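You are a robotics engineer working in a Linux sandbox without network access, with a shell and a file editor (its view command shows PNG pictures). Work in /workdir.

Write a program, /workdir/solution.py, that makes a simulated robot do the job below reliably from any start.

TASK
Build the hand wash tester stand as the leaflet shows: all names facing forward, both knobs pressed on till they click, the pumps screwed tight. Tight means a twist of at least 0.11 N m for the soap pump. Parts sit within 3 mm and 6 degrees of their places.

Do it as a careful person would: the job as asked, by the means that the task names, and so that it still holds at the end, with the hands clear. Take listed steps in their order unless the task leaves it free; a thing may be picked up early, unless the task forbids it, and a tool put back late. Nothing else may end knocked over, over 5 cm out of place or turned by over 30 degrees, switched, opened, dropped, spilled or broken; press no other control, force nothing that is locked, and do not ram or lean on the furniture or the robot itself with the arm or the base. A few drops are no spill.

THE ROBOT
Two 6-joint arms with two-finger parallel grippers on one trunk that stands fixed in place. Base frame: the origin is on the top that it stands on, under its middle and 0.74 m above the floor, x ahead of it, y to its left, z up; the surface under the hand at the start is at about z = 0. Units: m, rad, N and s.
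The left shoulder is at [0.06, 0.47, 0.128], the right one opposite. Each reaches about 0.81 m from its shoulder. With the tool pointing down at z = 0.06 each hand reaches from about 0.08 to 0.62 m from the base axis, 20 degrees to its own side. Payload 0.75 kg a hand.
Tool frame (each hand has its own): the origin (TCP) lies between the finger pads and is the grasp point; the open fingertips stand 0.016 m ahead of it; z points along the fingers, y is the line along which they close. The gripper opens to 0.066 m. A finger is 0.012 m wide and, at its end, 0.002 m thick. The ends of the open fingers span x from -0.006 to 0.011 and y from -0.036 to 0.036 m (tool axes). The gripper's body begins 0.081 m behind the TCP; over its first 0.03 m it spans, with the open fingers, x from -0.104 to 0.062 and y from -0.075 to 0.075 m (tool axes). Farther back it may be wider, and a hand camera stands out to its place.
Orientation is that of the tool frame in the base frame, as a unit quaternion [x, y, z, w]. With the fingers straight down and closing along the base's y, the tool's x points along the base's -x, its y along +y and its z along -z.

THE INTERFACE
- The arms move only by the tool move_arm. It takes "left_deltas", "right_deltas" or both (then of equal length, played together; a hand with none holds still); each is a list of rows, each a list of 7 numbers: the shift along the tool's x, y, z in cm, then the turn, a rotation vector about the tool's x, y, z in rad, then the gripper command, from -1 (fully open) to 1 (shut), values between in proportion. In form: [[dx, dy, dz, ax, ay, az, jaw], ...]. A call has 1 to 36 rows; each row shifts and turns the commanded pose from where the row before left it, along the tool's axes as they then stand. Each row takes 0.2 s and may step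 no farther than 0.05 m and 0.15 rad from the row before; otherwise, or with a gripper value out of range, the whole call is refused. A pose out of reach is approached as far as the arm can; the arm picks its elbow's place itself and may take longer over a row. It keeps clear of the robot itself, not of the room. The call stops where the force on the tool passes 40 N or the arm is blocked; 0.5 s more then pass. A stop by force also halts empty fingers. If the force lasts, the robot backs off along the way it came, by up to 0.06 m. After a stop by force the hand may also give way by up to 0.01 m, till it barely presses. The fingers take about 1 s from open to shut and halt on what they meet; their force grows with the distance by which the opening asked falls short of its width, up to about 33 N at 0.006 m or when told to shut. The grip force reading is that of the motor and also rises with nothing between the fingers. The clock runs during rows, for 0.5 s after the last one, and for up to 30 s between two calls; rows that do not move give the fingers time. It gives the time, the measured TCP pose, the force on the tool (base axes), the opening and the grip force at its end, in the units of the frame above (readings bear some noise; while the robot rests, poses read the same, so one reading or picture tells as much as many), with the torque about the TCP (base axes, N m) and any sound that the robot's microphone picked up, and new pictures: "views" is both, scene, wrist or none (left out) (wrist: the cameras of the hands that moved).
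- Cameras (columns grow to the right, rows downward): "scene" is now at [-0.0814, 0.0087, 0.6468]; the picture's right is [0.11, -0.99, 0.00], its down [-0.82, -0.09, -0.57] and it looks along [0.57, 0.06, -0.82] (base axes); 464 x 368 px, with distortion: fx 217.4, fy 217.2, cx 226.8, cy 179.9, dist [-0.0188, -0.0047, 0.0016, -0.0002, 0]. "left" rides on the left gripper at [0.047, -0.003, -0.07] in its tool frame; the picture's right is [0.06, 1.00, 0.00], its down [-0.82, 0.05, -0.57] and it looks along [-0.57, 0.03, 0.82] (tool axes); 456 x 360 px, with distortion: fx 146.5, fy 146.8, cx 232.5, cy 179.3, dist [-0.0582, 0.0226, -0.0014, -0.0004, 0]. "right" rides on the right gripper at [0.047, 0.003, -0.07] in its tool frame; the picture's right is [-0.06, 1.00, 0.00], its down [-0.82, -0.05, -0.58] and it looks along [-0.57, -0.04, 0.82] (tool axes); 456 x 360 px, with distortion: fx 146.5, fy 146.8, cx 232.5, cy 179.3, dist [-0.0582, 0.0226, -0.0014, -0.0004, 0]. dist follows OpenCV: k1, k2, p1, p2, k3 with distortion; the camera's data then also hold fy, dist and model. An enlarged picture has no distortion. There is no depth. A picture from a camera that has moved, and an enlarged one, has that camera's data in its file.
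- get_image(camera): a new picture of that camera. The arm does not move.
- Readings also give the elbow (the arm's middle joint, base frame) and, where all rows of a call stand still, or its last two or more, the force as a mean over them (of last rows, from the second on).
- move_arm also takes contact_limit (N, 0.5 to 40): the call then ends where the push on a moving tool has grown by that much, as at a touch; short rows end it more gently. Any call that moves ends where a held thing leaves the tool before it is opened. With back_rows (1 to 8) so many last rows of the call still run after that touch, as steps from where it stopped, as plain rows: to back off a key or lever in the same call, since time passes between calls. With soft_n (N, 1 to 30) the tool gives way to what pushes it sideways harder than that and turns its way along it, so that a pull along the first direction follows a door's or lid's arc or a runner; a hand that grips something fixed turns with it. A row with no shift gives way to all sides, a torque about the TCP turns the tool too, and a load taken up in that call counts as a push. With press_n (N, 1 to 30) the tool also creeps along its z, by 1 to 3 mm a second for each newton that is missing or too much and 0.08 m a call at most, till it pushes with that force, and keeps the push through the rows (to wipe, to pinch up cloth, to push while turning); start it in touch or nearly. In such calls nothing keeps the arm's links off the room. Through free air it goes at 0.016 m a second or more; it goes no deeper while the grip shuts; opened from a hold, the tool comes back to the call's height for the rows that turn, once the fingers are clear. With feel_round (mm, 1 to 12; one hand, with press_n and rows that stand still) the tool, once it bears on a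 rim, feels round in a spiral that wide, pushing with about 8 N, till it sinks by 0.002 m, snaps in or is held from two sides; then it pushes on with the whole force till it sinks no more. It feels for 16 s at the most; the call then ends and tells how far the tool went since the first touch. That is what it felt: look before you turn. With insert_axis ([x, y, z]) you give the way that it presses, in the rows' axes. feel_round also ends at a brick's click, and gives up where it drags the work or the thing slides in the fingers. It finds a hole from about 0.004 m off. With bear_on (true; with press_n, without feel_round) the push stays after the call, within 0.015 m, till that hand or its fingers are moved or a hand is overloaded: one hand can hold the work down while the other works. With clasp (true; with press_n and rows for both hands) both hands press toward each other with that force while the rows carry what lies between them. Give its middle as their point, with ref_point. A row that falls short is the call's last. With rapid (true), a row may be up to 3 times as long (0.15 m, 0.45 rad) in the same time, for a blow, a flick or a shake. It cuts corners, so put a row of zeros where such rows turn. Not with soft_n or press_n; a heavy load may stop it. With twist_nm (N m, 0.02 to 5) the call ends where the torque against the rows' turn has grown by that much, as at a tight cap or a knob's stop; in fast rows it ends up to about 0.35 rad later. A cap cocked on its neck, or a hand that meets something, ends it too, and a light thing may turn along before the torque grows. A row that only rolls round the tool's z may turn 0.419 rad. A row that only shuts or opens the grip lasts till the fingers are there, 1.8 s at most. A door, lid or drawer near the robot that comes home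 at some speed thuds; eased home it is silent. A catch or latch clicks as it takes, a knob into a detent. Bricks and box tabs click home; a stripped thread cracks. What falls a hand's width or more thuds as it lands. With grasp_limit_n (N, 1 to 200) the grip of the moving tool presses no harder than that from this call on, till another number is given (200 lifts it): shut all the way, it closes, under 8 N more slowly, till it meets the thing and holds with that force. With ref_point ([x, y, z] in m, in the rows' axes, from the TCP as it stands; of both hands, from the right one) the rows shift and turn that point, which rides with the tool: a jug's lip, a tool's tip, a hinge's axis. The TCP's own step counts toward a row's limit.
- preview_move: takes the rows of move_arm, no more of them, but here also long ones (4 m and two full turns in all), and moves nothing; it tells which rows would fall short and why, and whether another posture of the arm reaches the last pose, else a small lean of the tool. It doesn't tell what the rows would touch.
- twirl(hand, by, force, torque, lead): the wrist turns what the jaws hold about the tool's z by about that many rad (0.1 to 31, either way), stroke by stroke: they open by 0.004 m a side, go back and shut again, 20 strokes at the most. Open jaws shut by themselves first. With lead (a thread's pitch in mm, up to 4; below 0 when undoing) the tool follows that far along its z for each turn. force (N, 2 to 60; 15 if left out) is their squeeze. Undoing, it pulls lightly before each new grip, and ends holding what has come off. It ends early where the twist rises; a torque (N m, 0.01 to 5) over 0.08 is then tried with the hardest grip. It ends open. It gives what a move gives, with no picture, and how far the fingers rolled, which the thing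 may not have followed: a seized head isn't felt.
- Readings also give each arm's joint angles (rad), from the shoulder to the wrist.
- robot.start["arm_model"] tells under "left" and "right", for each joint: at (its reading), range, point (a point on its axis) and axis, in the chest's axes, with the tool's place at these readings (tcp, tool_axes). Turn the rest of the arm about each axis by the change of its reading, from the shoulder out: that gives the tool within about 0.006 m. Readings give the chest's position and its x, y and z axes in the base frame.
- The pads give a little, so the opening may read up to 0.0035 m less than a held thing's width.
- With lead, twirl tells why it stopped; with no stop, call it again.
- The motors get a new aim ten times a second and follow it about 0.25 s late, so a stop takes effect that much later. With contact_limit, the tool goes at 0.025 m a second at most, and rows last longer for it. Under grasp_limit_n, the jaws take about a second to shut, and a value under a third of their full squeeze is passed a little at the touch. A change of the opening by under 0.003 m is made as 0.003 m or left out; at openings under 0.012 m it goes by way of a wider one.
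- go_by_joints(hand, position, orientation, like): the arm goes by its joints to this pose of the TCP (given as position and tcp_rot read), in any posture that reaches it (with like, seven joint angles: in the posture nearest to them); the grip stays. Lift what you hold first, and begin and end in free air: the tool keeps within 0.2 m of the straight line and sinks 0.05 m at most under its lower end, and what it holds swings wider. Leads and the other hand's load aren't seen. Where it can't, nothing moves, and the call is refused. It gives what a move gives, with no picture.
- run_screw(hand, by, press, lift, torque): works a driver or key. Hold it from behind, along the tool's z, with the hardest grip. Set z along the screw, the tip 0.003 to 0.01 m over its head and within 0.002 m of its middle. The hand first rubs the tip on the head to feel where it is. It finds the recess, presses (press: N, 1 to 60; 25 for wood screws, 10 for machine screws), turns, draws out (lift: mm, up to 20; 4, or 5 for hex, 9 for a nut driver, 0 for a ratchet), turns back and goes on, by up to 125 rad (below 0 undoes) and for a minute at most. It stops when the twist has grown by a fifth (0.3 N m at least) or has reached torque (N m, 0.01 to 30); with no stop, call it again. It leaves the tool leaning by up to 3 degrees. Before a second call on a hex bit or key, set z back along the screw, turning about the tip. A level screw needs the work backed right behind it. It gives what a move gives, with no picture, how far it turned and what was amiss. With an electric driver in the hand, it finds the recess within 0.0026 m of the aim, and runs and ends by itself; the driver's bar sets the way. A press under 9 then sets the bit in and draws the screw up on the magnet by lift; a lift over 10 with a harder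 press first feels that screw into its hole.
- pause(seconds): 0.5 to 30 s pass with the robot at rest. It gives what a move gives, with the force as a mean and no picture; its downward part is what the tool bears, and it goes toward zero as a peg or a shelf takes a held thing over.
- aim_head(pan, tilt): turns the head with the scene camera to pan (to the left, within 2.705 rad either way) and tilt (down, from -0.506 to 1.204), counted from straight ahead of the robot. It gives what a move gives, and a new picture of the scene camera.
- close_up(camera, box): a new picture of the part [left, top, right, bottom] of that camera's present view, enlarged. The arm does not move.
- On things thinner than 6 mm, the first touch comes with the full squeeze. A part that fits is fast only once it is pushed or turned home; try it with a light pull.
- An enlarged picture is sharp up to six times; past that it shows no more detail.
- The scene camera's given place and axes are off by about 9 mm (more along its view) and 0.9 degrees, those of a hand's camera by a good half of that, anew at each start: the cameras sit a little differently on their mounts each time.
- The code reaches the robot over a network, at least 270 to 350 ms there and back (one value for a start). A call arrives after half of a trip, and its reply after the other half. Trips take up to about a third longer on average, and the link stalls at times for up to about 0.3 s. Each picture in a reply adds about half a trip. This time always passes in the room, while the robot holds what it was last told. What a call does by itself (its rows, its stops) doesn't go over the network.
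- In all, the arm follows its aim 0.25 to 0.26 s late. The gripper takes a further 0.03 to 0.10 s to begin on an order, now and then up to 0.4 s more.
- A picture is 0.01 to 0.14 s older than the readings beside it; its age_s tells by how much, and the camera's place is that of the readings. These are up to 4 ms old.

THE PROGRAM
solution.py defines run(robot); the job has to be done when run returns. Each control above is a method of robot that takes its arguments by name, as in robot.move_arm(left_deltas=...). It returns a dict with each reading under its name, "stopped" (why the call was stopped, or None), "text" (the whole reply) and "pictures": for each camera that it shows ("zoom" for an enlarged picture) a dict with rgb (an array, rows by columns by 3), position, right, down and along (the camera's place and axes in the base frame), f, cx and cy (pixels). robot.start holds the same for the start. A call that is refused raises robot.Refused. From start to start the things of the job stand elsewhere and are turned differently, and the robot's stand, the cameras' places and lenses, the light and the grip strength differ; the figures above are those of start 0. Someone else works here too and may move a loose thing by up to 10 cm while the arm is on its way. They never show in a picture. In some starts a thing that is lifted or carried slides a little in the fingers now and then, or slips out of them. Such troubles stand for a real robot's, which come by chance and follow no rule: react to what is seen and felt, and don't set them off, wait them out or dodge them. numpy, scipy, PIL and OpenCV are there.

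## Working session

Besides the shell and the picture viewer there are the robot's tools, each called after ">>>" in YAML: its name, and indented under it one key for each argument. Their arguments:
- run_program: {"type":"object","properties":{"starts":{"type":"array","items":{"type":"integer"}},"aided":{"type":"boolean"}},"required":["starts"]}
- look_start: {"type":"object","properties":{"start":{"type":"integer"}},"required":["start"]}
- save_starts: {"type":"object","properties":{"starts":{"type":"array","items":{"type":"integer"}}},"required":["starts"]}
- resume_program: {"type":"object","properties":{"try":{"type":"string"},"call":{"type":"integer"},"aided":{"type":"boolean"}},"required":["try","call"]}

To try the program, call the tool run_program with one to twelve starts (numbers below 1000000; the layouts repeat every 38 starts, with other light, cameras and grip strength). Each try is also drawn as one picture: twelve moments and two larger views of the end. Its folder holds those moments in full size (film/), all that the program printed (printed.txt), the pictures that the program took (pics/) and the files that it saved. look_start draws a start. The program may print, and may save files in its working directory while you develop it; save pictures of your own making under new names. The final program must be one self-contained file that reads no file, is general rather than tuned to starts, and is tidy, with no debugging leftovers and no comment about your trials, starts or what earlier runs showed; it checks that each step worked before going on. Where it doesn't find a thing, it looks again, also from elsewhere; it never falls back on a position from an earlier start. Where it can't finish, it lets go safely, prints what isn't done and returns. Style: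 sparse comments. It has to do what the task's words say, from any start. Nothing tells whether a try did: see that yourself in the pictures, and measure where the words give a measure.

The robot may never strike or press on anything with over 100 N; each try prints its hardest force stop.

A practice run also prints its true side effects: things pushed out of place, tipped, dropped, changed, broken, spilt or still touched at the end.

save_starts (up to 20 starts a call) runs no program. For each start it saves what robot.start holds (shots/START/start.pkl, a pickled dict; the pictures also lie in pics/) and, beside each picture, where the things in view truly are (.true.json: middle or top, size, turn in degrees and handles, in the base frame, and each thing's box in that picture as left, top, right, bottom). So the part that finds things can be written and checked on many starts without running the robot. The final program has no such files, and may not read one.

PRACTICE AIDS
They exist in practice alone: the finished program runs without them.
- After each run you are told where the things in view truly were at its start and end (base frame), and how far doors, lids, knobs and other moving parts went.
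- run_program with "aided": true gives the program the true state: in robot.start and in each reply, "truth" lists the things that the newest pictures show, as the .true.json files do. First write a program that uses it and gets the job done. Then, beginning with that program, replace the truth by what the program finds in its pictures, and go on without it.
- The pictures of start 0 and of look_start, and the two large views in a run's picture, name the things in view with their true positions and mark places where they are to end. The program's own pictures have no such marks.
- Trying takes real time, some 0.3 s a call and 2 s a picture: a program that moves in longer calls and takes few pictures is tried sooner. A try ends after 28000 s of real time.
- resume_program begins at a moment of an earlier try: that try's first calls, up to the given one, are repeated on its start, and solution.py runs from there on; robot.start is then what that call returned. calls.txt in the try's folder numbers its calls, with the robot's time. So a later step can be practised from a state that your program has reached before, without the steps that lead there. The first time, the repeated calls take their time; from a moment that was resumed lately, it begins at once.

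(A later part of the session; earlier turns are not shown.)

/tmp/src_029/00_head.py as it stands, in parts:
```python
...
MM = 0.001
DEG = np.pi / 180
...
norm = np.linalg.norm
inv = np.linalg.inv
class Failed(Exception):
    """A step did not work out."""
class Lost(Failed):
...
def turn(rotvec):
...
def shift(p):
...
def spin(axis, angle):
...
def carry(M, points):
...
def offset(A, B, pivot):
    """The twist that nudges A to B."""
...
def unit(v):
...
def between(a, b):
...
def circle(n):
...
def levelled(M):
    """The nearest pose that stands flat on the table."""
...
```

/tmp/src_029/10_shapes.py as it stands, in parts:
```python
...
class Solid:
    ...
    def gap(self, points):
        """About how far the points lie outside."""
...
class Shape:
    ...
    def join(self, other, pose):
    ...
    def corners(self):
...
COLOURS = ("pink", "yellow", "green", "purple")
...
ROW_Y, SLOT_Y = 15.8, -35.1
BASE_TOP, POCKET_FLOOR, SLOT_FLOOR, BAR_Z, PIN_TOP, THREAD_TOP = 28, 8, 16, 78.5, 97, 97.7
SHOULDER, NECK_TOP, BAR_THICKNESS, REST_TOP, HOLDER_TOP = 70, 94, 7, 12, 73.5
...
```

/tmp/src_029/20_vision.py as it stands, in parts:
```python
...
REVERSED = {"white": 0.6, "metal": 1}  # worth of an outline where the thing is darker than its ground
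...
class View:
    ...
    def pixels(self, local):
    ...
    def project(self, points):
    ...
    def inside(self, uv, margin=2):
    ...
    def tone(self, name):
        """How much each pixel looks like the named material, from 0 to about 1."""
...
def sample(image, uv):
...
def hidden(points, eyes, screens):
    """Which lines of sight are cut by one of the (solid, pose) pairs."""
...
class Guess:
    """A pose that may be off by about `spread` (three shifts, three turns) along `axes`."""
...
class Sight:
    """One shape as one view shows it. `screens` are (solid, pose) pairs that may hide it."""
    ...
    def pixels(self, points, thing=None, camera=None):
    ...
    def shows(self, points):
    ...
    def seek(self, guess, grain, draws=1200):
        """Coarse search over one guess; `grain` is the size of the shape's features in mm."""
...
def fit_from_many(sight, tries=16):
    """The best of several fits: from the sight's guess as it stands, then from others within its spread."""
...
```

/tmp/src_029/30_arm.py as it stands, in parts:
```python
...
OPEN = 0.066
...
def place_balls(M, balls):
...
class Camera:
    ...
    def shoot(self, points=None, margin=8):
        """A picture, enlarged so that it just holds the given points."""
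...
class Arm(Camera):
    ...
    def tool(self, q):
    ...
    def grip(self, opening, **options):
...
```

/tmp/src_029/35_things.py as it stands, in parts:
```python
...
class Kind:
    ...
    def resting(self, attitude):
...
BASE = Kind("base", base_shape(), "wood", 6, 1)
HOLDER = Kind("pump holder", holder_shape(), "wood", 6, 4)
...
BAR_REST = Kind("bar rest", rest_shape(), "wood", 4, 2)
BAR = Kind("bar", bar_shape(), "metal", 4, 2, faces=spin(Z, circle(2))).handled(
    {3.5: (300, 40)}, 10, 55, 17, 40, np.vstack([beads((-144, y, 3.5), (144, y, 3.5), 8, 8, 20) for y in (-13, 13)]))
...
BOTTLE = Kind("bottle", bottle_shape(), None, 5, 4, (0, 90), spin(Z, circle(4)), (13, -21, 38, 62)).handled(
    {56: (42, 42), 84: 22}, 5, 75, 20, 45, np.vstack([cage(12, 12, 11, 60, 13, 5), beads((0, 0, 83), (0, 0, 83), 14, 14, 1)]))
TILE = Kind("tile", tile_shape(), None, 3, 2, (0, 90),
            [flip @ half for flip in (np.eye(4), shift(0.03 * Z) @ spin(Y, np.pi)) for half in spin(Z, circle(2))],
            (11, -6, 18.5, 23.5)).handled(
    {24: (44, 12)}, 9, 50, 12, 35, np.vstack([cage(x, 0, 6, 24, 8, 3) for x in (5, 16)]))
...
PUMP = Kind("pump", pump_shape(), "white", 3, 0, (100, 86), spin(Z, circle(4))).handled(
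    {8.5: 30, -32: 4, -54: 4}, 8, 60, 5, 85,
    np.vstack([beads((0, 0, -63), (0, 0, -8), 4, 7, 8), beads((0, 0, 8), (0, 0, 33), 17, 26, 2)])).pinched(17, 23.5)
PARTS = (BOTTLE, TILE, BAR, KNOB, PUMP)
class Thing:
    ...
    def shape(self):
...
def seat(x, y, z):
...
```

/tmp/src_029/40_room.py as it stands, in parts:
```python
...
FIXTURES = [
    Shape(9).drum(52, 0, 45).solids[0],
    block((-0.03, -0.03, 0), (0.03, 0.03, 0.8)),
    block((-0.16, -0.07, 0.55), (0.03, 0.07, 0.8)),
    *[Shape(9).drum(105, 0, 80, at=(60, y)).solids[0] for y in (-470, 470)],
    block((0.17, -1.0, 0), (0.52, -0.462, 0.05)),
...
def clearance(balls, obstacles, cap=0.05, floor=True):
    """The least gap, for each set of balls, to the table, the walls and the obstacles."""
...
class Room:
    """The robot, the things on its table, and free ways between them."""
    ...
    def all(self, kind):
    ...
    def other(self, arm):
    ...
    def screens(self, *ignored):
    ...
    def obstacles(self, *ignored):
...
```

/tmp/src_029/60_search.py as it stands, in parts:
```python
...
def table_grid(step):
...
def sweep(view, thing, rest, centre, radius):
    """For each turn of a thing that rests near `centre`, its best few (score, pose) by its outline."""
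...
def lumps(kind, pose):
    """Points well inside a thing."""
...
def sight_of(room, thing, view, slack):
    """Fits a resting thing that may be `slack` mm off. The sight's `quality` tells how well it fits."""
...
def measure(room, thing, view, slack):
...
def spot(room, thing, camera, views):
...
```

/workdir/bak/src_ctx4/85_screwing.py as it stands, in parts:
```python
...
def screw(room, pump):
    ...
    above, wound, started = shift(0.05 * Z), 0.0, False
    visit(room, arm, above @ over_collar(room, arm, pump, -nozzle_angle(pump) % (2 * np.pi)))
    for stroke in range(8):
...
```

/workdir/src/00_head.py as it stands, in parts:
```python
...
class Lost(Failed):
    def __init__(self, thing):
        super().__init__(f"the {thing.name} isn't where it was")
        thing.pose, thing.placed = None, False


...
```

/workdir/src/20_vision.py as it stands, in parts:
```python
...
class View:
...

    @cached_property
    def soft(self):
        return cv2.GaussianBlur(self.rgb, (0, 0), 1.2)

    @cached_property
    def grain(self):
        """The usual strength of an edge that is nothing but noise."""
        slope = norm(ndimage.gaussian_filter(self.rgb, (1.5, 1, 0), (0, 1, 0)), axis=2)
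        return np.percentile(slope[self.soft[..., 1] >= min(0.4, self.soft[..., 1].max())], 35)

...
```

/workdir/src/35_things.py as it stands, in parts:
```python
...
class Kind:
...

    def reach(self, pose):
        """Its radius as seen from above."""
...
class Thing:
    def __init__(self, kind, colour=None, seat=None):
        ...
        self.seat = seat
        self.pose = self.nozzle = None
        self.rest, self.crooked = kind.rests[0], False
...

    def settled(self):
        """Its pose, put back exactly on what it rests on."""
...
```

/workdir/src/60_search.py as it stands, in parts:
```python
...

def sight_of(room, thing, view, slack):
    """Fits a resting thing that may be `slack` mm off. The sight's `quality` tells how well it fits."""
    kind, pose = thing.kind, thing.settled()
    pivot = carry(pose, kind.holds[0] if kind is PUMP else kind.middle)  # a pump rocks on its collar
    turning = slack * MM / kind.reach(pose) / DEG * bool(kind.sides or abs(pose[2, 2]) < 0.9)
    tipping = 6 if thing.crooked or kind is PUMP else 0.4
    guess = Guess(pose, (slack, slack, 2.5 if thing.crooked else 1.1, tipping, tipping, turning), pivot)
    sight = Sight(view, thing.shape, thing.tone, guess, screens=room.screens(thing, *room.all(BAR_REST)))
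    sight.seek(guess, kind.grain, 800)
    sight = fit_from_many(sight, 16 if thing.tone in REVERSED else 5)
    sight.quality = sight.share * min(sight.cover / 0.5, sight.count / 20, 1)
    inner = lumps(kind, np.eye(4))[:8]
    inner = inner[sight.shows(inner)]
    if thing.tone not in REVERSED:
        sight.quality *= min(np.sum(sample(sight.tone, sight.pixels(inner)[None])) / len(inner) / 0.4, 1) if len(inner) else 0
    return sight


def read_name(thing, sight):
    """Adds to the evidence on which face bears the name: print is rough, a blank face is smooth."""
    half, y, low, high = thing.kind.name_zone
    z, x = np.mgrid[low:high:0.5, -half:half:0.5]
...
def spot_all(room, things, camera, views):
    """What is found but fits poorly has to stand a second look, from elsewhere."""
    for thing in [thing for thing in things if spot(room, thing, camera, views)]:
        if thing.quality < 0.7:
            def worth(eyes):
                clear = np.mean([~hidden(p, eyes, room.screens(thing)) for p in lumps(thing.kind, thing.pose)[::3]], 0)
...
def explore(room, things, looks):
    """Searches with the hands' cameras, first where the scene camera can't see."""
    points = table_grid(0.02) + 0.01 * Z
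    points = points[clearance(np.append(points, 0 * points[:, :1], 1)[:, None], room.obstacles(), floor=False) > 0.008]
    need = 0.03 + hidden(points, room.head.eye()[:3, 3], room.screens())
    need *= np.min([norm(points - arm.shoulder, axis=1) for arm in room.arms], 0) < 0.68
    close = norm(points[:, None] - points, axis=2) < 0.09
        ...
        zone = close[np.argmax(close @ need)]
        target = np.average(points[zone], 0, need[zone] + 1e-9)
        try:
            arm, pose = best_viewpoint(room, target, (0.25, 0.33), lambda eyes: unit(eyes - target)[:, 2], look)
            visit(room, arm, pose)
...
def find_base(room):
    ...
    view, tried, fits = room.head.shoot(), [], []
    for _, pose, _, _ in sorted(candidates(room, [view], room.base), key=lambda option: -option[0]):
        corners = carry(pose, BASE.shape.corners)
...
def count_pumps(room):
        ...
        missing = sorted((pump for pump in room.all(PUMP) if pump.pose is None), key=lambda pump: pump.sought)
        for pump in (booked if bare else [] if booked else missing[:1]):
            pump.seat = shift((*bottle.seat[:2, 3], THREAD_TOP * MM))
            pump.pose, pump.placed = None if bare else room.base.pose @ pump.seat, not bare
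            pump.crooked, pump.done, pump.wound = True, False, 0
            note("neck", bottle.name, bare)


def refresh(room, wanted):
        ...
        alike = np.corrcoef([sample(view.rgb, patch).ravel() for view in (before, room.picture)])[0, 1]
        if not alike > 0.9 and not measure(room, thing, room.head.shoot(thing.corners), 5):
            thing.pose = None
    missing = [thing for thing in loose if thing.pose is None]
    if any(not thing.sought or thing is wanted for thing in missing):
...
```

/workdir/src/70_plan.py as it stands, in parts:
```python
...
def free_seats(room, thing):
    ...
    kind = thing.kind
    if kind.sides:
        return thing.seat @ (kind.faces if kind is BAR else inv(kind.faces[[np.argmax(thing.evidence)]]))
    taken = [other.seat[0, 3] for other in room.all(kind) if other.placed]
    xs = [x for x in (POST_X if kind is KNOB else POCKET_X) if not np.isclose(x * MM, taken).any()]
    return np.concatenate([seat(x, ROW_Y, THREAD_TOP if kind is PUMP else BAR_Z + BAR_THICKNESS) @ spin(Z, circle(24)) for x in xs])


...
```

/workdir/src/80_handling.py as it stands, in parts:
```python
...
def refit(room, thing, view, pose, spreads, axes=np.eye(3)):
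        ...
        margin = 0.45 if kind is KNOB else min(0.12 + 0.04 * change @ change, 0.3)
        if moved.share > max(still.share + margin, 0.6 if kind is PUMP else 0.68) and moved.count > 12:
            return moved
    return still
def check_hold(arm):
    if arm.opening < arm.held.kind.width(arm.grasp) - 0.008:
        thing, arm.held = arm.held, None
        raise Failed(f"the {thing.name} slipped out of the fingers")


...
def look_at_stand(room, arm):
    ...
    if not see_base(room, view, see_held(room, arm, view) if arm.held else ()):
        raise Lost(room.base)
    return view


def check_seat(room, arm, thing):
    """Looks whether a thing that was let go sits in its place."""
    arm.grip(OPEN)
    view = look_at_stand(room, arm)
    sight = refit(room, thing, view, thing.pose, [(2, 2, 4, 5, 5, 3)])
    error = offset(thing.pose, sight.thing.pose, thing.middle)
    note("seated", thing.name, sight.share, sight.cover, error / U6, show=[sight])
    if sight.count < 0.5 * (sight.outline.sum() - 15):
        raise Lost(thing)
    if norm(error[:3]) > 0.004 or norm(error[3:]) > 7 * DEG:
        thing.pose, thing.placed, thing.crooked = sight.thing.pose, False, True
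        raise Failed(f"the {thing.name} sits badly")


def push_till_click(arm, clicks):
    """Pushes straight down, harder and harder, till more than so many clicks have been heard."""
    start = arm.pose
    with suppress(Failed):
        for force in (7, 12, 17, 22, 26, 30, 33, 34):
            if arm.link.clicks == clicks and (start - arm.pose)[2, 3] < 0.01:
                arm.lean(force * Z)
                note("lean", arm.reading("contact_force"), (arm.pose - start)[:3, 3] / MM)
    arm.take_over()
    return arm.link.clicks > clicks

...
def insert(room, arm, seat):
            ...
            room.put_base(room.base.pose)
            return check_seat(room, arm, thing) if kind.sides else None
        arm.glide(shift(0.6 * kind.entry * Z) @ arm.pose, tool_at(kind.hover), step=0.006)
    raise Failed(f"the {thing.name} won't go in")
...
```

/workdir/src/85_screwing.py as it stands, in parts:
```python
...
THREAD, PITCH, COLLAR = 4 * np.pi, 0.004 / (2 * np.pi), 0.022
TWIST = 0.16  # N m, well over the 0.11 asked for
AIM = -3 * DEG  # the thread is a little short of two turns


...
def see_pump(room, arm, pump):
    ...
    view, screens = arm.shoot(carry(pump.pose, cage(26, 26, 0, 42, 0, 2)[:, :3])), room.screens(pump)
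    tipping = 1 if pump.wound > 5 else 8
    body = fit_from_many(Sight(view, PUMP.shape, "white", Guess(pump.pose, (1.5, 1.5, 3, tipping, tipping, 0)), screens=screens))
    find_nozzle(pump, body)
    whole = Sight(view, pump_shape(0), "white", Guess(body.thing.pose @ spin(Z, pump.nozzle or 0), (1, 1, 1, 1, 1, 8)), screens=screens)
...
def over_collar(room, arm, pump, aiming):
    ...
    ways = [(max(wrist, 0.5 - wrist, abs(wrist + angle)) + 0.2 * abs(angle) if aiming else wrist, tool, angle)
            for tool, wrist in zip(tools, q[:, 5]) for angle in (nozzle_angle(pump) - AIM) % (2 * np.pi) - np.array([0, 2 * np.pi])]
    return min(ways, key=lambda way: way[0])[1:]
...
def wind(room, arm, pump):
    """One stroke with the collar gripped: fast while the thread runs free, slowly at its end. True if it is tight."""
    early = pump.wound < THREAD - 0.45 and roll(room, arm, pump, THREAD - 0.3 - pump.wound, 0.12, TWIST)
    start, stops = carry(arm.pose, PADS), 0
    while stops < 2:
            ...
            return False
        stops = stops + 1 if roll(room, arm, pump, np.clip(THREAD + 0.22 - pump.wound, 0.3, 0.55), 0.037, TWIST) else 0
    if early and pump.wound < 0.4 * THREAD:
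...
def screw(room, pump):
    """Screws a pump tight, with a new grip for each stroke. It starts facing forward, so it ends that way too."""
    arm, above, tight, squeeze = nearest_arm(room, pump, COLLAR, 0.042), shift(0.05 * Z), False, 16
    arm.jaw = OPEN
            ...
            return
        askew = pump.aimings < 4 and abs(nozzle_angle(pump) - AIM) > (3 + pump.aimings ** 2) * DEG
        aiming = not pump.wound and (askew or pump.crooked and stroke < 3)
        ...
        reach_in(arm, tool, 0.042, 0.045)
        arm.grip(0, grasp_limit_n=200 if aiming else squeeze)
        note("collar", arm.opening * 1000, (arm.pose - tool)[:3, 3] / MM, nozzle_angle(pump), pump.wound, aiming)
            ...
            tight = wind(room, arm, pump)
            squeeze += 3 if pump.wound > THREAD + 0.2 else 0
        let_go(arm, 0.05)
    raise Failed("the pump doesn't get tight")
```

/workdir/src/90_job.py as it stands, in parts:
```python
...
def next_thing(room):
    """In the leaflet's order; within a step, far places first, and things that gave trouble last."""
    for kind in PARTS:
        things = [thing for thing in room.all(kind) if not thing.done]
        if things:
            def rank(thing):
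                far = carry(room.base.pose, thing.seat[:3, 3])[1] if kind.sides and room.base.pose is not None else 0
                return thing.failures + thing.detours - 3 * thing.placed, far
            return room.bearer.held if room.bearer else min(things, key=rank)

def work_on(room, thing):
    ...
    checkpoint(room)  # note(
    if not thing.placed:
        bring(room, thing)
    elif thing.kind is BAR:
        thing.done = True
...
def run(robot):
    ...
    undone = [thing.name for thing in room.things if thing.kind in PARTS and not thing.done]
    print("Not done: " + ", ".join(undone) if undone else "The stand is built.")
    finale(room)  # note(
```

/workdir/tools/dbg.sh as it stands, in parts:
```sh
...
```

```bash
cd /workdir; python tools/tr.py 029_start52 "purple scent" | tail -14;  tools/dbg.sh 029_start52 | grep -E "purple tile" | grep -v "spot purple tile \[\]" | sed -E 's/purple tile//g; s/(\([0-9., ]*\), \([0-9., ]*\)).*/\1/' | cut -c1-70 | awk 'NR>8' | head -90
```

```text
1 ('leaflet',) [194, 237, 15] 8.0 0
107 ('held',) [194, 236, 52] 8.0 0
108 ('base',) [340, 150, 31] 90.0 0
190 ('held',) [340, 149, 64] 90.0 0
191 ('held',) [341, 151, 61] 90.0 4
193 ('held',) [342, 149, 49] 90.0 4
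195 ('base',) [340, 149, 31] 90.0 0
253 ('base',) [339, 151, 31] 89.0 0
297 ('base',) [337, 152, 31] 89.0 0
300 spot  [(0.34, 0.06), (0.32, 0.04)
319 spot  [(0.41, 0.51), (0.38, 0.45)
320#115 measure  0.531 0.7 [0.0 3.1 0.0 0.0 -0.0 -0.4]
321#116 measure  0.452 0.867 [0.0 0.3 0.0 -0.0 0. -0.0]
324 FAILED  the  is nowhere to be seen
352 spot  [(0.34, 0.08), (0.31, 0.03)
371 spot  [(0.41, 0.51), (0.37, 0.46)
372#124 measure  0.531 0.7 [0.1 3.2 0.0 0.0 -0.0 -0.3]
373#125 measure  0.452 0.867 [-0. 0.2 -0.0 -0.0 0. 0.0]
386 FAILED  the  is nowhere to be seen
415 spot  [(0.35, 0.08), (0.31, 0.04)
456 FAILED  the  is nowhere to be seen
488 spot  [(0.33, 0.08), (0.32, 0.04)
509 spot  [(0.33, 0.53), (0.29, 0.0)
510#145 measure  0.511 0.7 [0.2 0.7 0.4 0.0 -0.0 -0.2]
511#146 measure  0.553 0.7 [-0.0 2.3 -0.3 0.0 0.0 -0.6]
513#147 measure  0.166 0.684 [-4.9 -6.9 0.1 0.0 -0.0 -6.0]
539 spot  [(0.48, 0.72), (0.47, 0.69)
540#148 measure  0.667 0.737 [0.0 0.0 0.0 0.0 -0.0 -0.2]
542#149 measure  0.423 0.747 [2.5 4.7 -0.3 -0.0 0. -0.0]
548 FAILED  the  is nowhere to be seen
558 spot  [(0.33, 0.08), (0.33, 0.04)
578 spot  [(0.36, 0.43), (0.3, 0.02)
579#151 measure  0.571 0.7 [-0.1 0.1 0.0 0.0 -0.0 -0.9]
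581#152 measure  0.471 0.781 [-8.4 -6.3 -0.4 0.0 0.0 -0.1]
613 spot  [(0.4, 0.57), (0.38, 0.16)
614#153 measure  0.619 0.7 [-0.1 2.2 -0.4 -0.0 -0. -0.1 ]
616#154 measure  0.4 0.684 [-6.9 -9.6 -0.2 0.0 -0. -0.0]
623 FAILED  the  is nowhere to be seen
633 spot  [(0.33, 0.08), (0.32, 0.04)
650 spot  [(0.41, 0.56), (0.37, 0.09)
651#156 measure  0.628 0.675 [-0.0 3.6 -0.0 0.0 -0.0 -0.6]
653#157 measure  0.686 0.737 [-2.2 -7.4 0.7 0.0 0. 0.1]
655#158 measure  0.452 0.7 [8.5 0.7 -0.6 -0.0 -0.0 -0.0]
655 FAILED  the  isn't where it was
666 spot  [(0.33, 0.08), (0.32, 0.04)
687 spot  [(0.33, 0.37), (0.29, 0.0)
717 spot  [(0.52, 0.64), (0.4, 0.06)
718#160 measure  0.667 0.737 [0. 2.1 0.0 -0.0 -0.0 -0.1]
720#161 measure  0.4 0.684 [-5.7 -4.0 -0.1 0.0 -0.0 0.1]
752 FAILED  the  is nowhere to be seen
762 spot  [(0.33, 0.08), (0.32, 0.04)
782 spot  [(0.35, 0.44), (0.3, 0.03)
798 spot  [(0.26, 0.0)]
819 spot  [(0.4, 0.61), (0.37, 0.43)
820#163 measure  0.643 0.7 [0.3 2.8 0.3 0.0 -0.0 -0.1]
822#164 measure  0.442 0.7 [-7.7 5.2 -0.0 0.0 -0. 0.0]
855 FAILED  the  is nowhere to be seen
865 spot  [(0.34, 0.08), (0.32, 0.04)
886 spot  [(0.33, 0.35), (0.29, 0.0)
887#166 measure  0.619 0.675 [-0.4 6.7 -1.3 -0.0 0.0 -1.0]
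889#167 measure  0.412 0.684 [-6.2 -4.7 0.9 0.0 -0.0 0.1]
915 spot  [(0.43, 0.65)]
916#168 measure  0.587 0.684 [0.2 -0.0 0.2 -0. -0.0 -0.3]
918#169 measure  0.361 0.792 [6.9 3.6 -0.5 -0.0 -0.0 -0.1]
934 spot  [(0.39, 0.56), (0.38, 0.44)
935#170 measure  0.651 0.763 [0.4 3.2 0.3 0.0 -0.0 -0.2]
937#171 measure  0.686 0.737 [-4.1 -3.8 0.7 0.0 0. 0.0]
937 take  left [0.3 0.1 0.0] [-0.3 0. -0.9]
939#172 measure  0.639 0.737 [-0. 0.2 -0.0 -0.0 0. 0.0]
942 gripped  0.0 24.0
942 FAILED  the fingers missed the 
948 take  left [0.3 0.1 0.0] [-0.1 -0. -0.9]
950#174 measure  0.387 0.792 [5.3 -0.0 -0.2 0.0 -0. -0.0]
950 FAILED  the  isn't where it was
962 spot  [(0.34, 0.11), (0.32, 0.04)
979 spot  [(0.42, 0.58), (0.38, 0.45)
980#176 measure  0.531 0.7 [0.0 3.6 -0.0 0.0 -0.0 -0.4]
981#177 measure  0.5 0.7 [0.0 2.5 -0.0 0.0 -0.0 0.1]
998 spot  [(0.3, 0.51), (0.24, 0.0)
999#178 measure  0.531 0.7 [0.7 -1.7 0.1 -0.0 -0.0 -1.9]
1000#179 measure  0.571 0.7 [-0.9 -2.1 -0.5 -0.0 0. 4.8]
1003#180 measure  0.875 1.0 [-3.2 4.3 0. 0.0 0. -0.0]
1005#181 measure  0.437 0.7 [8.9 0.8 -0.2 0. -0.0 -0.0]
1005 FAILED  the  isn't where it was
1016 spot  [(0.34, 0.08), (0.32, 0.05)
1037 spot  [(0.34, 0.47), (0.29, 0.0)
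1038#183 measure  0.643 0.675 [-0.1 7.4 -0.9 -0. -0.0 -0.0]
1040#184 measure  0.451 0.684 [-5.7 -10.8 0.7 0.0 -0.0 -0.0]
1072 spot  [(0.31, 0.06), (0.29, 0.07)
1087 spot  [(0.43, 0.5), (0.38, 0.0)
1088#185 measure  0.727 0.5 [-0.3 0.0 0.2 0.0 0.0 1.9]
1091#186 measure  0.584 0.7 [17.1 1.6 -1.1 -0.0 -0. -0.2]
1091 take  left [0.3 0.1 0.0] [-0.3 -0. -0.9]
1093#187 measure  0.588 0.792 [1.9 -2.6 0.9 0.0 -0.0 0.0]
1096 gripped  0.0 26.0
1096 FAILED  the fingers missed the 
1102 take  left [0.3 0.1 0.0] [0. -0. -1.]
1104#189 measure  0.561 0.737 [-13.2 0.4 0.1 0.0 -0. -0.1]
1107 gripped  42.8 32.6
```

```bash
cd /workdir
tools/dbg.sh 029_start39 | grep -E "purple bottle" | sed -E 's/purple bottle//g; s/(\([0-9., ]*\), \([0-9., ]*\)).*/\1/' | cut -c1-70 | head -14; tools/dbg.sh 029_start40 | grep -E "(held|FAILED) purple tile" | cut -c1-80; tools/dbg.sh 029_start47 | grep -B6 "FAILED" | cut -c1-120; python tools/tr.py 029_start40 "purple scent"; for s in runs/029_start*; do grep feel_round $s/debug.txt | grep -vc "stopped"; done | tr '\n' ' '
```

```text
61 spot  [(0.87, 0.97), (0.75, 0.74)
62#18 measure  0.973 1.0 [0.1 -0.0 -0.0 -0.0 0.1 0.8]
74#29 measure  0.533 1.0 [1.1 -0.3 0.2 -0.0 0.1 -0.1]
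74 FAILED  the  isn't where it was
86 spot  [(0.87, 0.98), (0.75, 0.97)
87#31 measure  0.945 1.0 [-0.0 -0.1 0.0 -0.0 0.2 0.4]
161#68 measure  0.544 1.0 [1.2 -0.2 0.3 -0.0 0.1 -0.0]
161 FAILED  the  isn't where it was
173 spot  [(0.87, 0.97), (0.75, 0.99)
174#70 measure  0.963 1.0 [0.0 -0.0 -0.0 -0.0 0.2 -0.5]
176#71 measure  0.537 1.0 [1.8 -1.1 -0.1 -0.0 -0.6 3.4]
176 FAILED  the  isn't where it was
188 spot  [(0.87, 0.97), (0.75, 0.98)
189#73 measure  0.964 1.0 [0.0 -0.0 -0.0 -0.0 0.2 0.3]
217#92 held purple tile 1.0 45 [-1.2 0.0 -0.4 0. -0.0 -0.0]
220#93 held purple tile 0.911 41 [1.2 0.0 0.2 0. 0.1 -0. ]
222#95 held purple tile 0.977 43 [-1.0 0.0 0.6 0.0 -7.6 -0.1]
222 FAILED purple tile the purple tile has slid in the fingers
229#98 held purple tile 1.0 44 [0.3 -0.0 0.6 0.0 8.6 0.1]
231#99 held purple tile 0.978 45 [-0.6 0.0 0.7 0.1 -8.4 -0.1]
231 FAILED purple tile the purple tile has slid in the fingers
238#102 held purple tile 0.977 43 [0.4 -0.0 0.5 0.1 8.3 0.1]
240#103 held purple tile 0.932 41 [1.0 -0.0 0.4 -0.0 0.0 0.0]
324#142 held purple tile 1.0 49 [0.6 0.0 0.5 -0.0 -0.0 0.0]
326#143 held purple tile 1.0 53 [0.7 0.0 -0.9 0.0 0.1 -0.0]
328#145 held purple tile 1.0 54 [0.2 -0.0 -0.9 -0. 0.1 0.0]
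532 before [1.8 -0.1 4.7 -0.6 -0.1 -0.0]
533 >> move_arm {'press_n': 10, 'feel_round': 6} the left: [0.0027, 0.001, -0.0025]
534 felt [4.2 0.3 2.1 -1.3 0.3 -1.4] 29.0
537#201 base 0.813 330 [-0.0 0.5 0.8 1.0 0.1 0.0]
538#202 pump 0.415 0.424 [-1.7 0.2 -1.0 -2.1 11.6 116.0]
540 >> move_arm {'contact_limit': 18} stopped in row 6 (left hand): the force on the tool changed by as much as was aske
540 FAILED pump stopped in row 6 (left hand): the force on the tool changed by as much as was asked; the commanded pose 
1 ('leaflet',) [420, 221, 15] 105.0 0
92 ('held',) [421, 223, 52] 106.0 0
93 ('held',) [271, -93, 65] -90.0 3
95 ('held',) [266, -95, 54] -90.0 3
97 ('base',) [363, 436, 272] -14.0 3
99 ('held',) [267, -94, 57] -90.0 2
101 ('base',) [364, 437, 269] -14.0 3
103 ('held',) [108, 75, 40] 60.0 3
104 ('measure',) [110, 76, 15] 60.0 0
142 ('held',) [110, 73, 47] 60.0 1
143 ('held',) [267, -94, 66] -90.0 1
145 ('held',) [269, -93, 52] -90.0 1
147 ('base',) [267, -94, 31] -90.0 0
175 ('base',) [267, -96, 31] -90.0 0
205 ('base',) [265, -96, 31] -90.0 0
223 ('base',) [263, -96, 31] -91.0 0
5 3 6 4 5 1 7 5 5 5 8 8 
```

```bash
cd /workdir; python tools/fits.py 029 3 39:29 40:95 47:202 52:115,172,189; tools/dbg.sh 029_start47 540 560 | cut -c1-110; cat runs/029_start*/debug.txt | awk '/\] take /{k=$4} /collar.*True/{k="reseat"} /feel_round/{if(k!="pump"&&k!="reseat"&&k!="knob"&&k!="bar")k="other"; n[k]++; if($0!~/stopped/)t[k]++} END{for(x in n)print x,n[x],t[x]+0}'
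```

```text
540 >> move_arm {'contact_limit': 18} stopped in row 6 (left hand): the force on the tool changed by as much a
540 FAILED pump stopped in row 6 (left hand): the force on the tool changed by as much as was asked; the comma
546#203 base 0.723 478 [-0.5 -0.9 -0.7 -0.5 -0.1 0.1]
546 CHECKPOINT 546
548#204 base 0.832 313 [0.7 -0.2 -0.2 0.2 -0.1 -0.1]
549#205 pump 0.7 0.843 [-0.0 0.2 -1.9 0.3 -0.0 -81.8]
552 at grasp [0.8 1.5 1.1 0.3 -0.3 -0.0]
553 collar 28.7 [0.6 1.3 1.1] 0.544 0.0 True
555 pulled 7.016 [0.1, -2.7, -1.2]
557 before [0.0 0.2 -0.1 0.0 -0.0 0.1 ]
559 felt [0.8 1.5 0.0 1.3 -0.6 0.1] 28.7
other 53 17
pump 39 17
reseat 44 21
knob 8 3
bar 7 4
```

View /workdir/view/a.png

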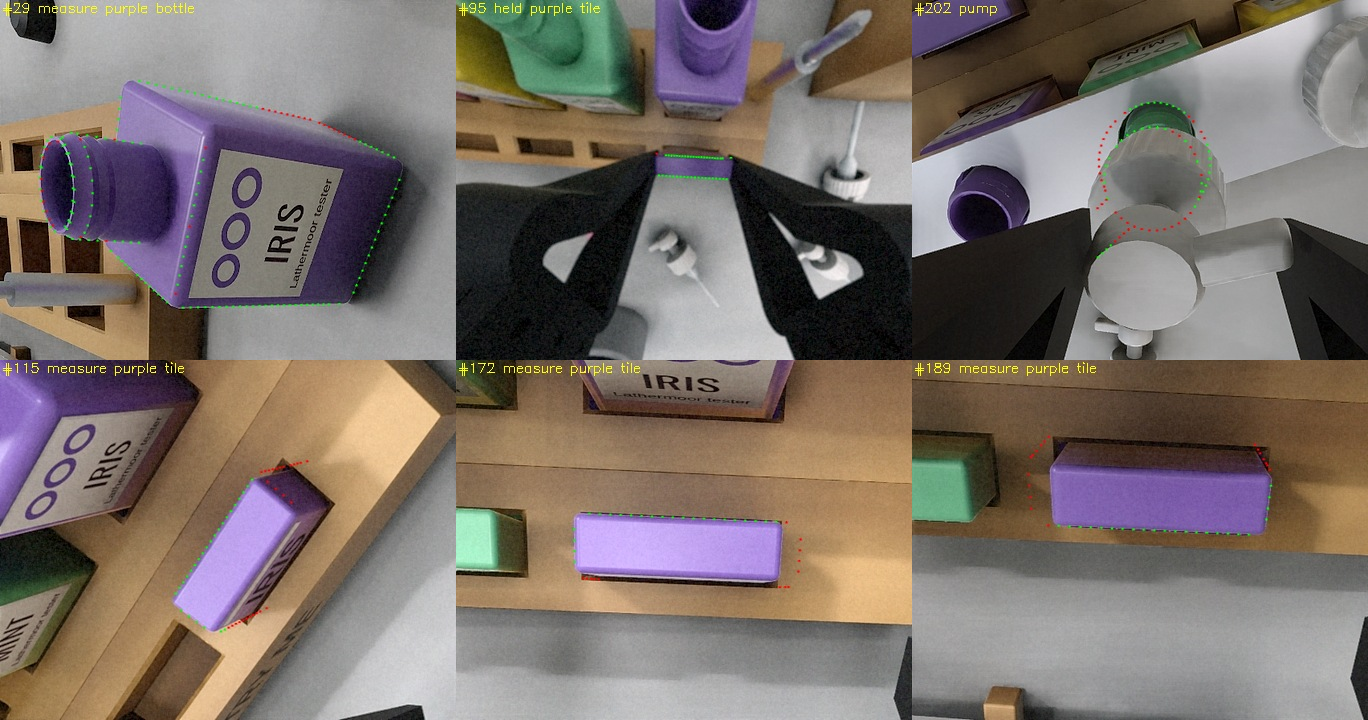

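```bash
cd /workdir; cat > /tmp/ed5.py <<'E'
exec(open('/workdir/tools/sub.py').read())
# losing things
sub('00','        thing.pose, thing.placed = None, False\n','        thing.lose(thing.middle)\n')
sub('35','self.pose = self.nozzle = None','self.pose = self.nozzle = self.lost_at = None')
sub('35','''    def settled(self):''','''    def lose(self, where):
        self.pose, self.placed, self.done, self.lost_at = None, False, False, where * [1, 1, 0]

    def settled(self):''')
sub('35','''    def reach(self, pose):''','''    @cached_property
    def tumbles(self):
        """Attitudes that it may end in after a fall."""
        if self.radius > 0.1:
            return [self.resting(spin(Y, a * DEG) @ spin(X, b * DEG)) for a in (0, 7, 14) for b in (-30, 0, 30)]
        turns = circle(8)[:8 // self.sides] if self.sides else [0]
        return [self.resting(spin(X, k * np.pi / 8) @ spin(Z, a)) for k in range(9) for a in (turns if k % 8 else [0])]

    def reach(self, pose):''')
sub('80','''        thing, arm.held = arm.held, None
        raise Failed(f"the {thing.name} slipped''','''        thing, arm.held = arm.held, None
        thing.lose(arm.pose[:3, 3])
        raise Failed(f"the {thing.name} slipped''')
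redef('60','candidates','''def places_for(room, thing):
    """Where to search for a thing: (rest, centre, radius, bonus)."""
    kind, holder, places = thing.kind, room.all(HOLDER)[0], []
    dropped = thing.lost_at is not None and kind in PARTS
    for k, rest in enumerate(kind.rests + (kind.tumbles if dropped else [])):
        usual = k < len(kind.rests)
        radius = np.clip(kind.grain * MM * 0.8 / np.ptp(carry(rest, kind.shape.points)[:, 2]), 0.03, 0.1)
        places += [(rest, centre, radius, 0.08 * (k == 0) if usual else -0.04) for centre in table_grid(2 * radius)
                   if usual or thing.tone in COLOURS or norm(centre - thing.lost_at) < 0.1 + radius]
    if dropped and kind is not PUMP:
        seats = [other.seat for other in room.all(kind)] if kind.sides else free_seats(room, thing)[::24]
        places += [(shift(pose[2, 3] * Z), levelled(room.base.pose @ pose)[:3, 3], 0.003, 0.3) for pose in seats]
    if kind is PUMP and holder.pose is not None:
        places += [(shift(HOLDER_TOP * MM * Z), carry(levelled(holder.pose), (x, y, 0)), 0.025, 0.3)
                   for x, y in itertools.product((-0.052, 0, 0.052), repeat=2)]
    return places


def candidates(room, views, thing):
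    """Where the thing might be, the likeliest first: (score, pose, rest, view)."""
    key, known = (thing.kind, thing.tone, str(thing.lost_at)), views[0].maps
    if key not in known:
        found, spread = [], np.random.default_rng(0).uniform(-1.1, 1.1, (1, 1500, 3)) * [1, 1, 0]
        for rest, centre, radius, bonus in places_for(room, thing):
            patch = centre + carry(rest, thing.kind.middle) + spread * radius
            left = np.ones(patch.shape[:2], bool)
            for view in sorted(views, key=lambda view: -view.inside(view.project(patch), 10).sum()):
                uv = view.project(patch)
                likely = left & view.inside(uv) & ((sample(view.tone(thing.tone), uv) > 0.5) | (thing.tone in REVERSED))
                likely[likely] = ~explained(room, thing, patch[likely], view.pose[:3, 3])
                left &= ~view.inside(uv, 10)
                if likely.sum() > 2 and between(centre - view.pose[:3, 3], -Z) < 1.05:
                    found += [(score + bonus, pose, rest, view)
                              for score, pose in sweep(view, thing, rest, centre, radius) if score + bonus / 3 > 0.19]
        known[key] = sorted(found, key=lambda option: -option[0])
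    return known[key]


def explained(room, thing, points, eye):
    """Which points are in line with a known thing of the same colour."""
    alike = room.screens(thing, *(other for other in room.things if other.tone != thing.tone or other.kind not in PARTS))
    return hidden(points + 0.2 * unit(points - eye), eye, alike)


def surfaced(room, thing, pose, eye):
    """The pose brought toward the eye till it is free of all known things."""
    poses = shift(np.outer(np.arange(0, 0.13, 0.003), unit(eye - carry(pose, thing.kind.middle)))) @ pose
    gaps = clearance(place_balls(poses, thing.kind.balls * [1, 1, 1, 0.45]), room.screens(thing), 0.002, floor=False)
    return poses[np.argmax(gaps > 0)]
''')
redef('60','sight_of','''def sight_of(room, thing, view, slack):
    """Fits a resting thing that may be `slack` mm off. The sight's `quality` tells how well it fits."""
    kind, pose = thing.kind, thing.settled()
    pivot = carry(pose, kind.holds[0] if kind is PUMP else kind.middle)  # a pump rocks on its collar
    turning = slack * MM / kind.reach(pose) / DEG * bool(kind.sides or abs(pose[2, 2]) < 0.9)
    tipping = 6 if thing.crooked or kind is PUMP else 0.4
    if thing.crooked and thing.lost_at is not None:
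        ray = unit(view.pose[:3, 3] - pivot)
        guess = Guess(pose, [slack + 1, slack + 1, 7] + [min(0.4 / kind.radius, 13)] * 3, pivot, turn(unit(np.cross(Z, ray)) * between(Z, ray)))
    else:
        guess = Guess(pose, (slack, slack, 2.5 if thing.crooked else 1.1, tipping, tipping, turning), pivot)
    sight = Sight(view, thing.shape, thing.tone, guess, screens=room.screens(thing, *room.all(BAR_REST)))
    sight.seek(guess, kind.grain, 800)
    sight = fit_from_many(sight, 16 if thing.crooked or thing.tone in REVERSED else 5)
    sight.quality = sight.share * min(sight.cover / 0.5, sight.count / 20, 1)
    inner = lumps(kind, np.eye(4))
    inner = inner[sight.shows(inner)]
    if thing.tone not in REVERSED:
        sight.quality *= min(np.sum(sample(sight.tone, sight.pixels(inner)[None])) / len(inner) / 0.4, 1) if len(inner) else 0
    return sight
''')
redef('60','spot','''def trials(room, thing, views):
    """Copies of the thing at its likeliest places, a few for each sort of attitude: (score, copy, view)."""
    kind, others, sorts = thing.kind, room.screens(thing, *room.all(BAR_REST)), {}
    dropped = thing.lost_at is not None and kind in PARTS
    solids = [(solid, np.eye(4)) for solid in FIXTURES] + ([] if dropped else others)
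    for score, pose, rest, view in candidates(room, views, thing):
        trial, eye, inner = copy(thing), view.pose[:3, 3], lumps(kind, pose)
        trial.pose, trial.rest, trial.nozzle = pose, rest, None
        trial.crooked = not any(rest is usual for usual in kind.rests)
        tried = sorts.setdefault((trial.crooked, round(rest[2, 2])), [])
        if (len(tried) >= 6 or any(norm(inner[:, None] - t, axis=2).min(1).max() < 0.26 * kind.reach(pose) for t in tried)
                or any(solid.gap(carry(inv(at), inner[:8])).min() < 0 for solid, at in solids)
                or explained(room, thing, inner, eye).mean() > 0.5):
            continue
        if dropped and trial.corners[:, 2].min() < 0.005:
            trial.pose = surfaced(room, thing, pose, eye)
            trial.crooked |= (trial.pose - pose)[2, 3] > 0.005
        if hidden(lumps(kind, trial.pose), eye, others).mean() < 0.7:
            tried.append(inner)
            yield score, trial, view


def spot(room, thing, camera, views):
    """Finds a thing in views from where the camera now is, and confirms it in a close-up."""
    fits = []
    for score, trial, view in trials(room, thing, views):
        sight = sight_of(room, trial, view, thing.kind.grain)
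        trial.pose, trial.quality = sight.thing.pose, sight.quality
        fits.append((sight.quality + score * (1 if thing.lost_at is None else 0.3), trial))
    note("spot", thing.name, [(round(float(a), 2), round(float(t.quality), 2), int(t.crooked)) for a, t in sorted(fits, key=lambda f: -f[0])[:3]])
    for _, trial in sorted(fits, key=lambda f: -f[0])[:2]:
        thing.pose, thing.rest, thing.crooked, thing.nozzle = trial.pose, trial.rest, trial.crooked, None
        thing.evidence = -10.0 * ((trial.pose @ thing.kind.faces)[:, 2, 2] < -0.5) * (thing.lost_at is None)
        if trial.quality > 0.45 and measure(room, thing, camera.shoot(thing.corners), 2):
            return True
    thing.pose = None
    return False
''')
sub('60','        if thing.quality < 0.7:\n','        if thing.quality < 0.7 or thing.crooked and thing.lost_at is not None:\n')
sub('60','''    """What is found but fits poorly has to''','''    """What is found but fits poorly, or lies askew, has to''')
sub('60','sorted(candidates(room, [view], room.base), key=lambda option: -option[0])','candidates(room, [view], room.base)')
sub('60','''    """Searches with the hands' cameras, first where the scene camera can't see."""
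    points = table_grid(0.02) + 0.01 * Z
    points = points[clearance(np.append(points, 0 * points[:, :1], 1)[:, None], room.obstacles(), floor=False) > 0.008]
    need = 0.03 + hidden(points, room.head.eye()[:3, 3], room.screens())
''','''    """Searches with the hands' cameras, first where a thing was lost and where the scene camera can't see."""
    points, rng = table_grid(0.02) + 0.01 * Z, np.random.default_rng(looks)
    need = 0.03 + hidden(points, room.head.eye()[:3, 3], room.screens())
    need *= clearance(np.append(points, 0 * points[:, :1], 1)[:, None], room.obstacles(), floor=False) > 0.008
    need += sum(2 * np.exp(-(norm(points - thing.lost_at, axis=1) / 0.09) ** 2)
                for thing in things if thing.pose is None and thing.lost_at is not None)
''')
sub('60','''        target = np.average(points[zone], 0, need[zone] + 1e-9)
''','''        target, toward = np.average(points[zone], 0, need[zone] + 1e-9), unit(Z + rng.normal(0, 0.2, 3))
''')
sub('60','lambda eyes: unit(eyes - target)[:, 2], look)','lambda eyes: unit(eyes - target) @ toward, look)')
sub('60','''        for pump in (booked if bare else [] if booked else missing[:1]):
            pump.seat = shift((*bottle.seat[:2, 3], THREAD_TOP * MM))
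            pump.pose, pump.placed = None if bare else room.base.pose @ pump.seat, not bare
            pump.crooked, pump.done, pump.wound = True, False, 0
''','''        for pump in (booked if bare else [] if booked else missing[:1]):
            pump.seat = shift((*bottle.seat[:2, 3], THREAD_TOP * MM))
            pump.pose, pump.placed, pump.crooked, pump.wound = room.base.pose @ pump.seat, True, True, 0
            if bare:
                pump.lose(pump.middle)
''')
sub('60','''room.head.shoot(thing.corners), 5):
            thing.pose = None
''','''room.head.shoot(thing.corners), 5):
            thing.lose(thing.middle)
''')
# held things
sub('80','''        if moved.share > max(still.share + margin, 0.6 if kind is PUMP else 0.68) and moved.count > 12:
''','''        apart = norm(moved.pixels(moved.points)[moved.good, None] - still.pixels(still.points), axis=2)
        new_edges = np.sum(apart.min(1, initial=9) > 2.5)
        if moved.share > max(still.share + margin, 0.6 if kind is PUMP else 0.68) and moved.count > 12 and new_edges > 7:
''')
redef('80','check_seat','''def check_seat(room, arm, thing):
    """Looks closely whether a thing sits in its place."""
    sight = refit(room, thing, arm.shoot(thing.corners, 15), thing.pose, [(2, 2, 4, 5, 5, 3), (3, 3, 6, 12, 12, 5)])
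    error = offset(thing.pose, sight.thing.pose, thing.middle)
    note("seated", thing.name, sight.share, sight.cover, error / U6, show=[sight])
    if sight.count < 0.5 * (sight.outline.sum() - 15):
        raise Lost(thing)
    if norm(error[:2]) > 0.004 or error[2] > 0.0028 or norm(error[3:]) > 5.5 * DEG:
        thing.pose, thing.placed, thing.done, thing.crooked = sight.thing.pose, False, False, True
        raise Failed(f"the {thing.name} sits badly")


def inspect(room, base):
    """A last look at the tiles, which nothing locks in their slots."""
    target, front = (base.pose @ seat(0, SLOT_Y, BASE_TOP))[:3, 3], unit(Z - base.pose[:3, 1])
    arm, pose = best_viewpoint(room, target, (0.2, 0.27), lambda eyes: 3 * unit(eyes - target) @ front, base.failures)
    arm.jaw = OPEN
    visit(room, arm, pose)
    if not see_base(room, arm.shoot(base.corners)):
        raise Lost(base)
    for tile in room.all(TILE):
        check_seat(room, arm, tile)
    base.done = True
''')
sub('80','''            return check_seat(room, arm, thing) if kind.sides else None
''','''            if kind.sides:
                arm.grip(OPEN)
                look_at_stand(room, arm)
                check_seat(room, arm, thing)
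            return
''')
sub('80','''        raise Lost(room.base)
    return view
''','''        raise Lost(room.base)
''')
sub('90','    for kind in PARTS:\n        things =','    for kind in PARTS + (BASE,):\n        things =')
sub('90','''                far = carry(room.base.pose, thing.seat[:3, 3])[1] if kind.sides and room.base.pose is not None else 0
                return thing.failures + thing.detours - 3 * thing.placed, far
''','''                far = carry(room.base.pose, thing.seat[:3, 3])[1] if kind.name_zone and room.base.pose is not None else 0
                return thing.failures + thing.detours - 3 * (thing.placed or thing.lost_at is not None), far
''')
sub('90','''    if not thing.placed:
        bring(room, thing)
''','''    if thing is room.base:
        inspect(room, thing)
    elif not thing.placed:
        bring(room, thing)
''')
sub('90','''    print("Not done: " + ", ".join(undone) if undone else "The stand is built.")''','''    print("The stand is built." if room.base.done else "Not done: " + ", ".join(undone + ["the last check"]))''')
# pumps
sub('85','''TWIST = 0.16  # N m, well over the 0.11 asked for
AIM = -3 * DEG  # the thread is a little short of two turns
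''','''SNUG, TIGHT = 0.16, 0.24  # N m; well over the 0.11 asked for, as the wrist's friction blurs the reading
''')
sub('85','(nozzle_angle(pump) - AIM) % (2','nozzle_angle(pump) % (2')
sub('85','abs(nozzle_angle(pump) - AIM) > (3 + pump','abs(nozzle_angle(pump)) > (3 + pump')
sub('85','''0.12, TWIST)
    start, stops''','''0.12, SNUG)
    twist = SNUG if pump.wound < THREAD - 1 else TIGHT
    if twist == TIGHT:
        arm.grip(0, grasp_limit_n=200)
    start, stops''')
sub('85','0.037, TWIST)','0.037, twist)')
sub('85','arm, above, tight, squeeze = nearest_arm(room, pump, COLLAR, 0.042), shift(0.05 * Z), False, 16','arm, above, tight = nearest_arm(room, pump, COLLAR, 0.042), shift(0.05 * Z), False')
sub('85','else squeeze)','else 20)')
sub('85','            squeeze += 3 if pump.wound > THREAD + 0.2 else 0\n','')
sub('85','''    tipping = 1 if pump.wound > 5 else 8
    body = fit_from_many(Sight(view, PUMP.shape, "white", Guess(pump.pose, (1.5, 1.5, 3, tipping, tipping, 0)), screens=screens))
''','''    spread, tries = ((1.5, 1.5, 3, 1, 1, 0), 16) if pump.wound > 5 else ((2.5, 2.5, 4, 8, 8, 0), 60)
    body = fit_from_many(Sight(view, PUMP.shape, "white", Guess(pump.pose, spread), screens=screens), tries)
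''')
E
python /tmp/ed5.py
cat > /tmp/d.py <<'E'
exec(open('/workdir/tools/cp.py').read())
run='029_start52'; room=room_at(run,324)
def note(*a,show=None): print(*a)
t=room.all(TILE)[3]; t.lose(np.array([.34,.15,0]))
for n in (115,147,172):
    v=logged(run,n,TILE.shape).view; t.pose=None; t0=time.time()
    class C: shoot=lambda *a: v
    print(spot(room,t,C,[v]),t.middle*1000,t.pose[2,:3],time.time()-t0)
print(carry(room.base.pose@t.seat,TILE.middle)*1000)
room=Room(Dummy)
for run,n,K in (('029_start40',95,TILE),('029_start40',98,TILE),('029_start40',99,TILE),('026_start2',103,TILE),('026_start2',106,TILE),('026_start2',47,BOTTLE),('026_start2',58,BOTTLE),('026_start7',146,BAR),('028_start41',138,BAR),('028_start8',216,PUMP),('028_start8',213,PUMP)):
    s=logged(run,n,K.shape); t=Thing(K,s.tone_name if K.tone is None else None); room.screens=lambda *a: s.screens
    r=refit(room,t,s.view,s.thing.start,[(4, 0.6, 4, 1.5, 8, 1.5), (7, 0.6, 7, 1.5, 22, 1.5)],s.view.tool[:3,:3])
    d=offset(inv(s.view.tool)@s.thing.start,inv(s.view.tool)@r.thing.pose,carry(inv(s.view.tool),s.thing.pivot))/U6
    print(run,n,s.a[1],'%.2f'%s.a[2],s.a[4][[0,2,4]].round(),'-> %.2f'%r.share,d[[0,2,4]].round())
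E
python /tmp/d.py
```

```text
spot purple tile [(1.21, 1.0, 1), (1.18, 1.0, 1), (1.17, 0.99, 1)]
measure purple tile 1.0 0.775 [-1.35 -2.83 -5.29 -1.97 -0.21  0.43]
True [339.84 140.66  26.41] [0.65 0.25 0.71] 10.088521957397461
spot purple tile [(1.28, 1.0, 1), (1.19, 0.97, 1), (1.19, 0.96, 1)]
measure purple tile 1.0 0.75 [ 1.31  1.07 -1.83  1.7  -3.07  0.7 ]
True [349.64 153.47  26.52] [ 0.   -0.23  0.97] 9.784387350082397
spot purple tile [(1.33, 1.0, 1), (1.23, 1.0, 1), (1.23, 1.0, 1)]
measure purple tile 1.0 0.5789473684210527 [-0.03 -0.03 -0.   -0.16  0.11  0.02]
True [344.78 151.05  31.29] [-0.01  0.01  1.  ] 9.70880126953125
[344.51 151.    31.8 ]
029_start40 95 purple tile 0.98 [-1.  1. -8.] -> 0.98 [-1.  1. -8.]
029_start40 98 purple tile 1.00 [0. 1. 9.] -> 1.00 [0. 1. 9.]
029_start40 99 purple tile 0.98 [-1.  1. -8.] -> 0.98 [-1.  1. -8.]
026_start2 103 green tile 0.68 [ -1.   1. -19.] -> 0.57 [ 0.  0. -0.]
026_start2 106 green tile 1.00 [ 2. -2. 17.] -> 1.00 [ 2. -2. 17.]
026_start2 47 yellow bottle 0.98 [0. 5. 0.] -> 0.98 [0. 5. 0.]
026_start2 58 pink bottle 0.96 [ 1.  4. -1.] -> 0.96 [ 1.  4. -1.]
026_start7 146 bar 0.89 [-0. -1. -5.] -> 0.86 [-0. -1. -5.]
028_start41 138 bar 0.87 [ 0. -1. -3.] -> 0.87 [ 0. -1. -3.]
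028_start8 216 pump 0.70 [  3.  -3. -50.] -> 0.70 [  3.  -3. -50.]
028_start8 213 pump 0.81 [ 3.  4. 12.] -> 0.81 [ 3.  4. 12.]
```

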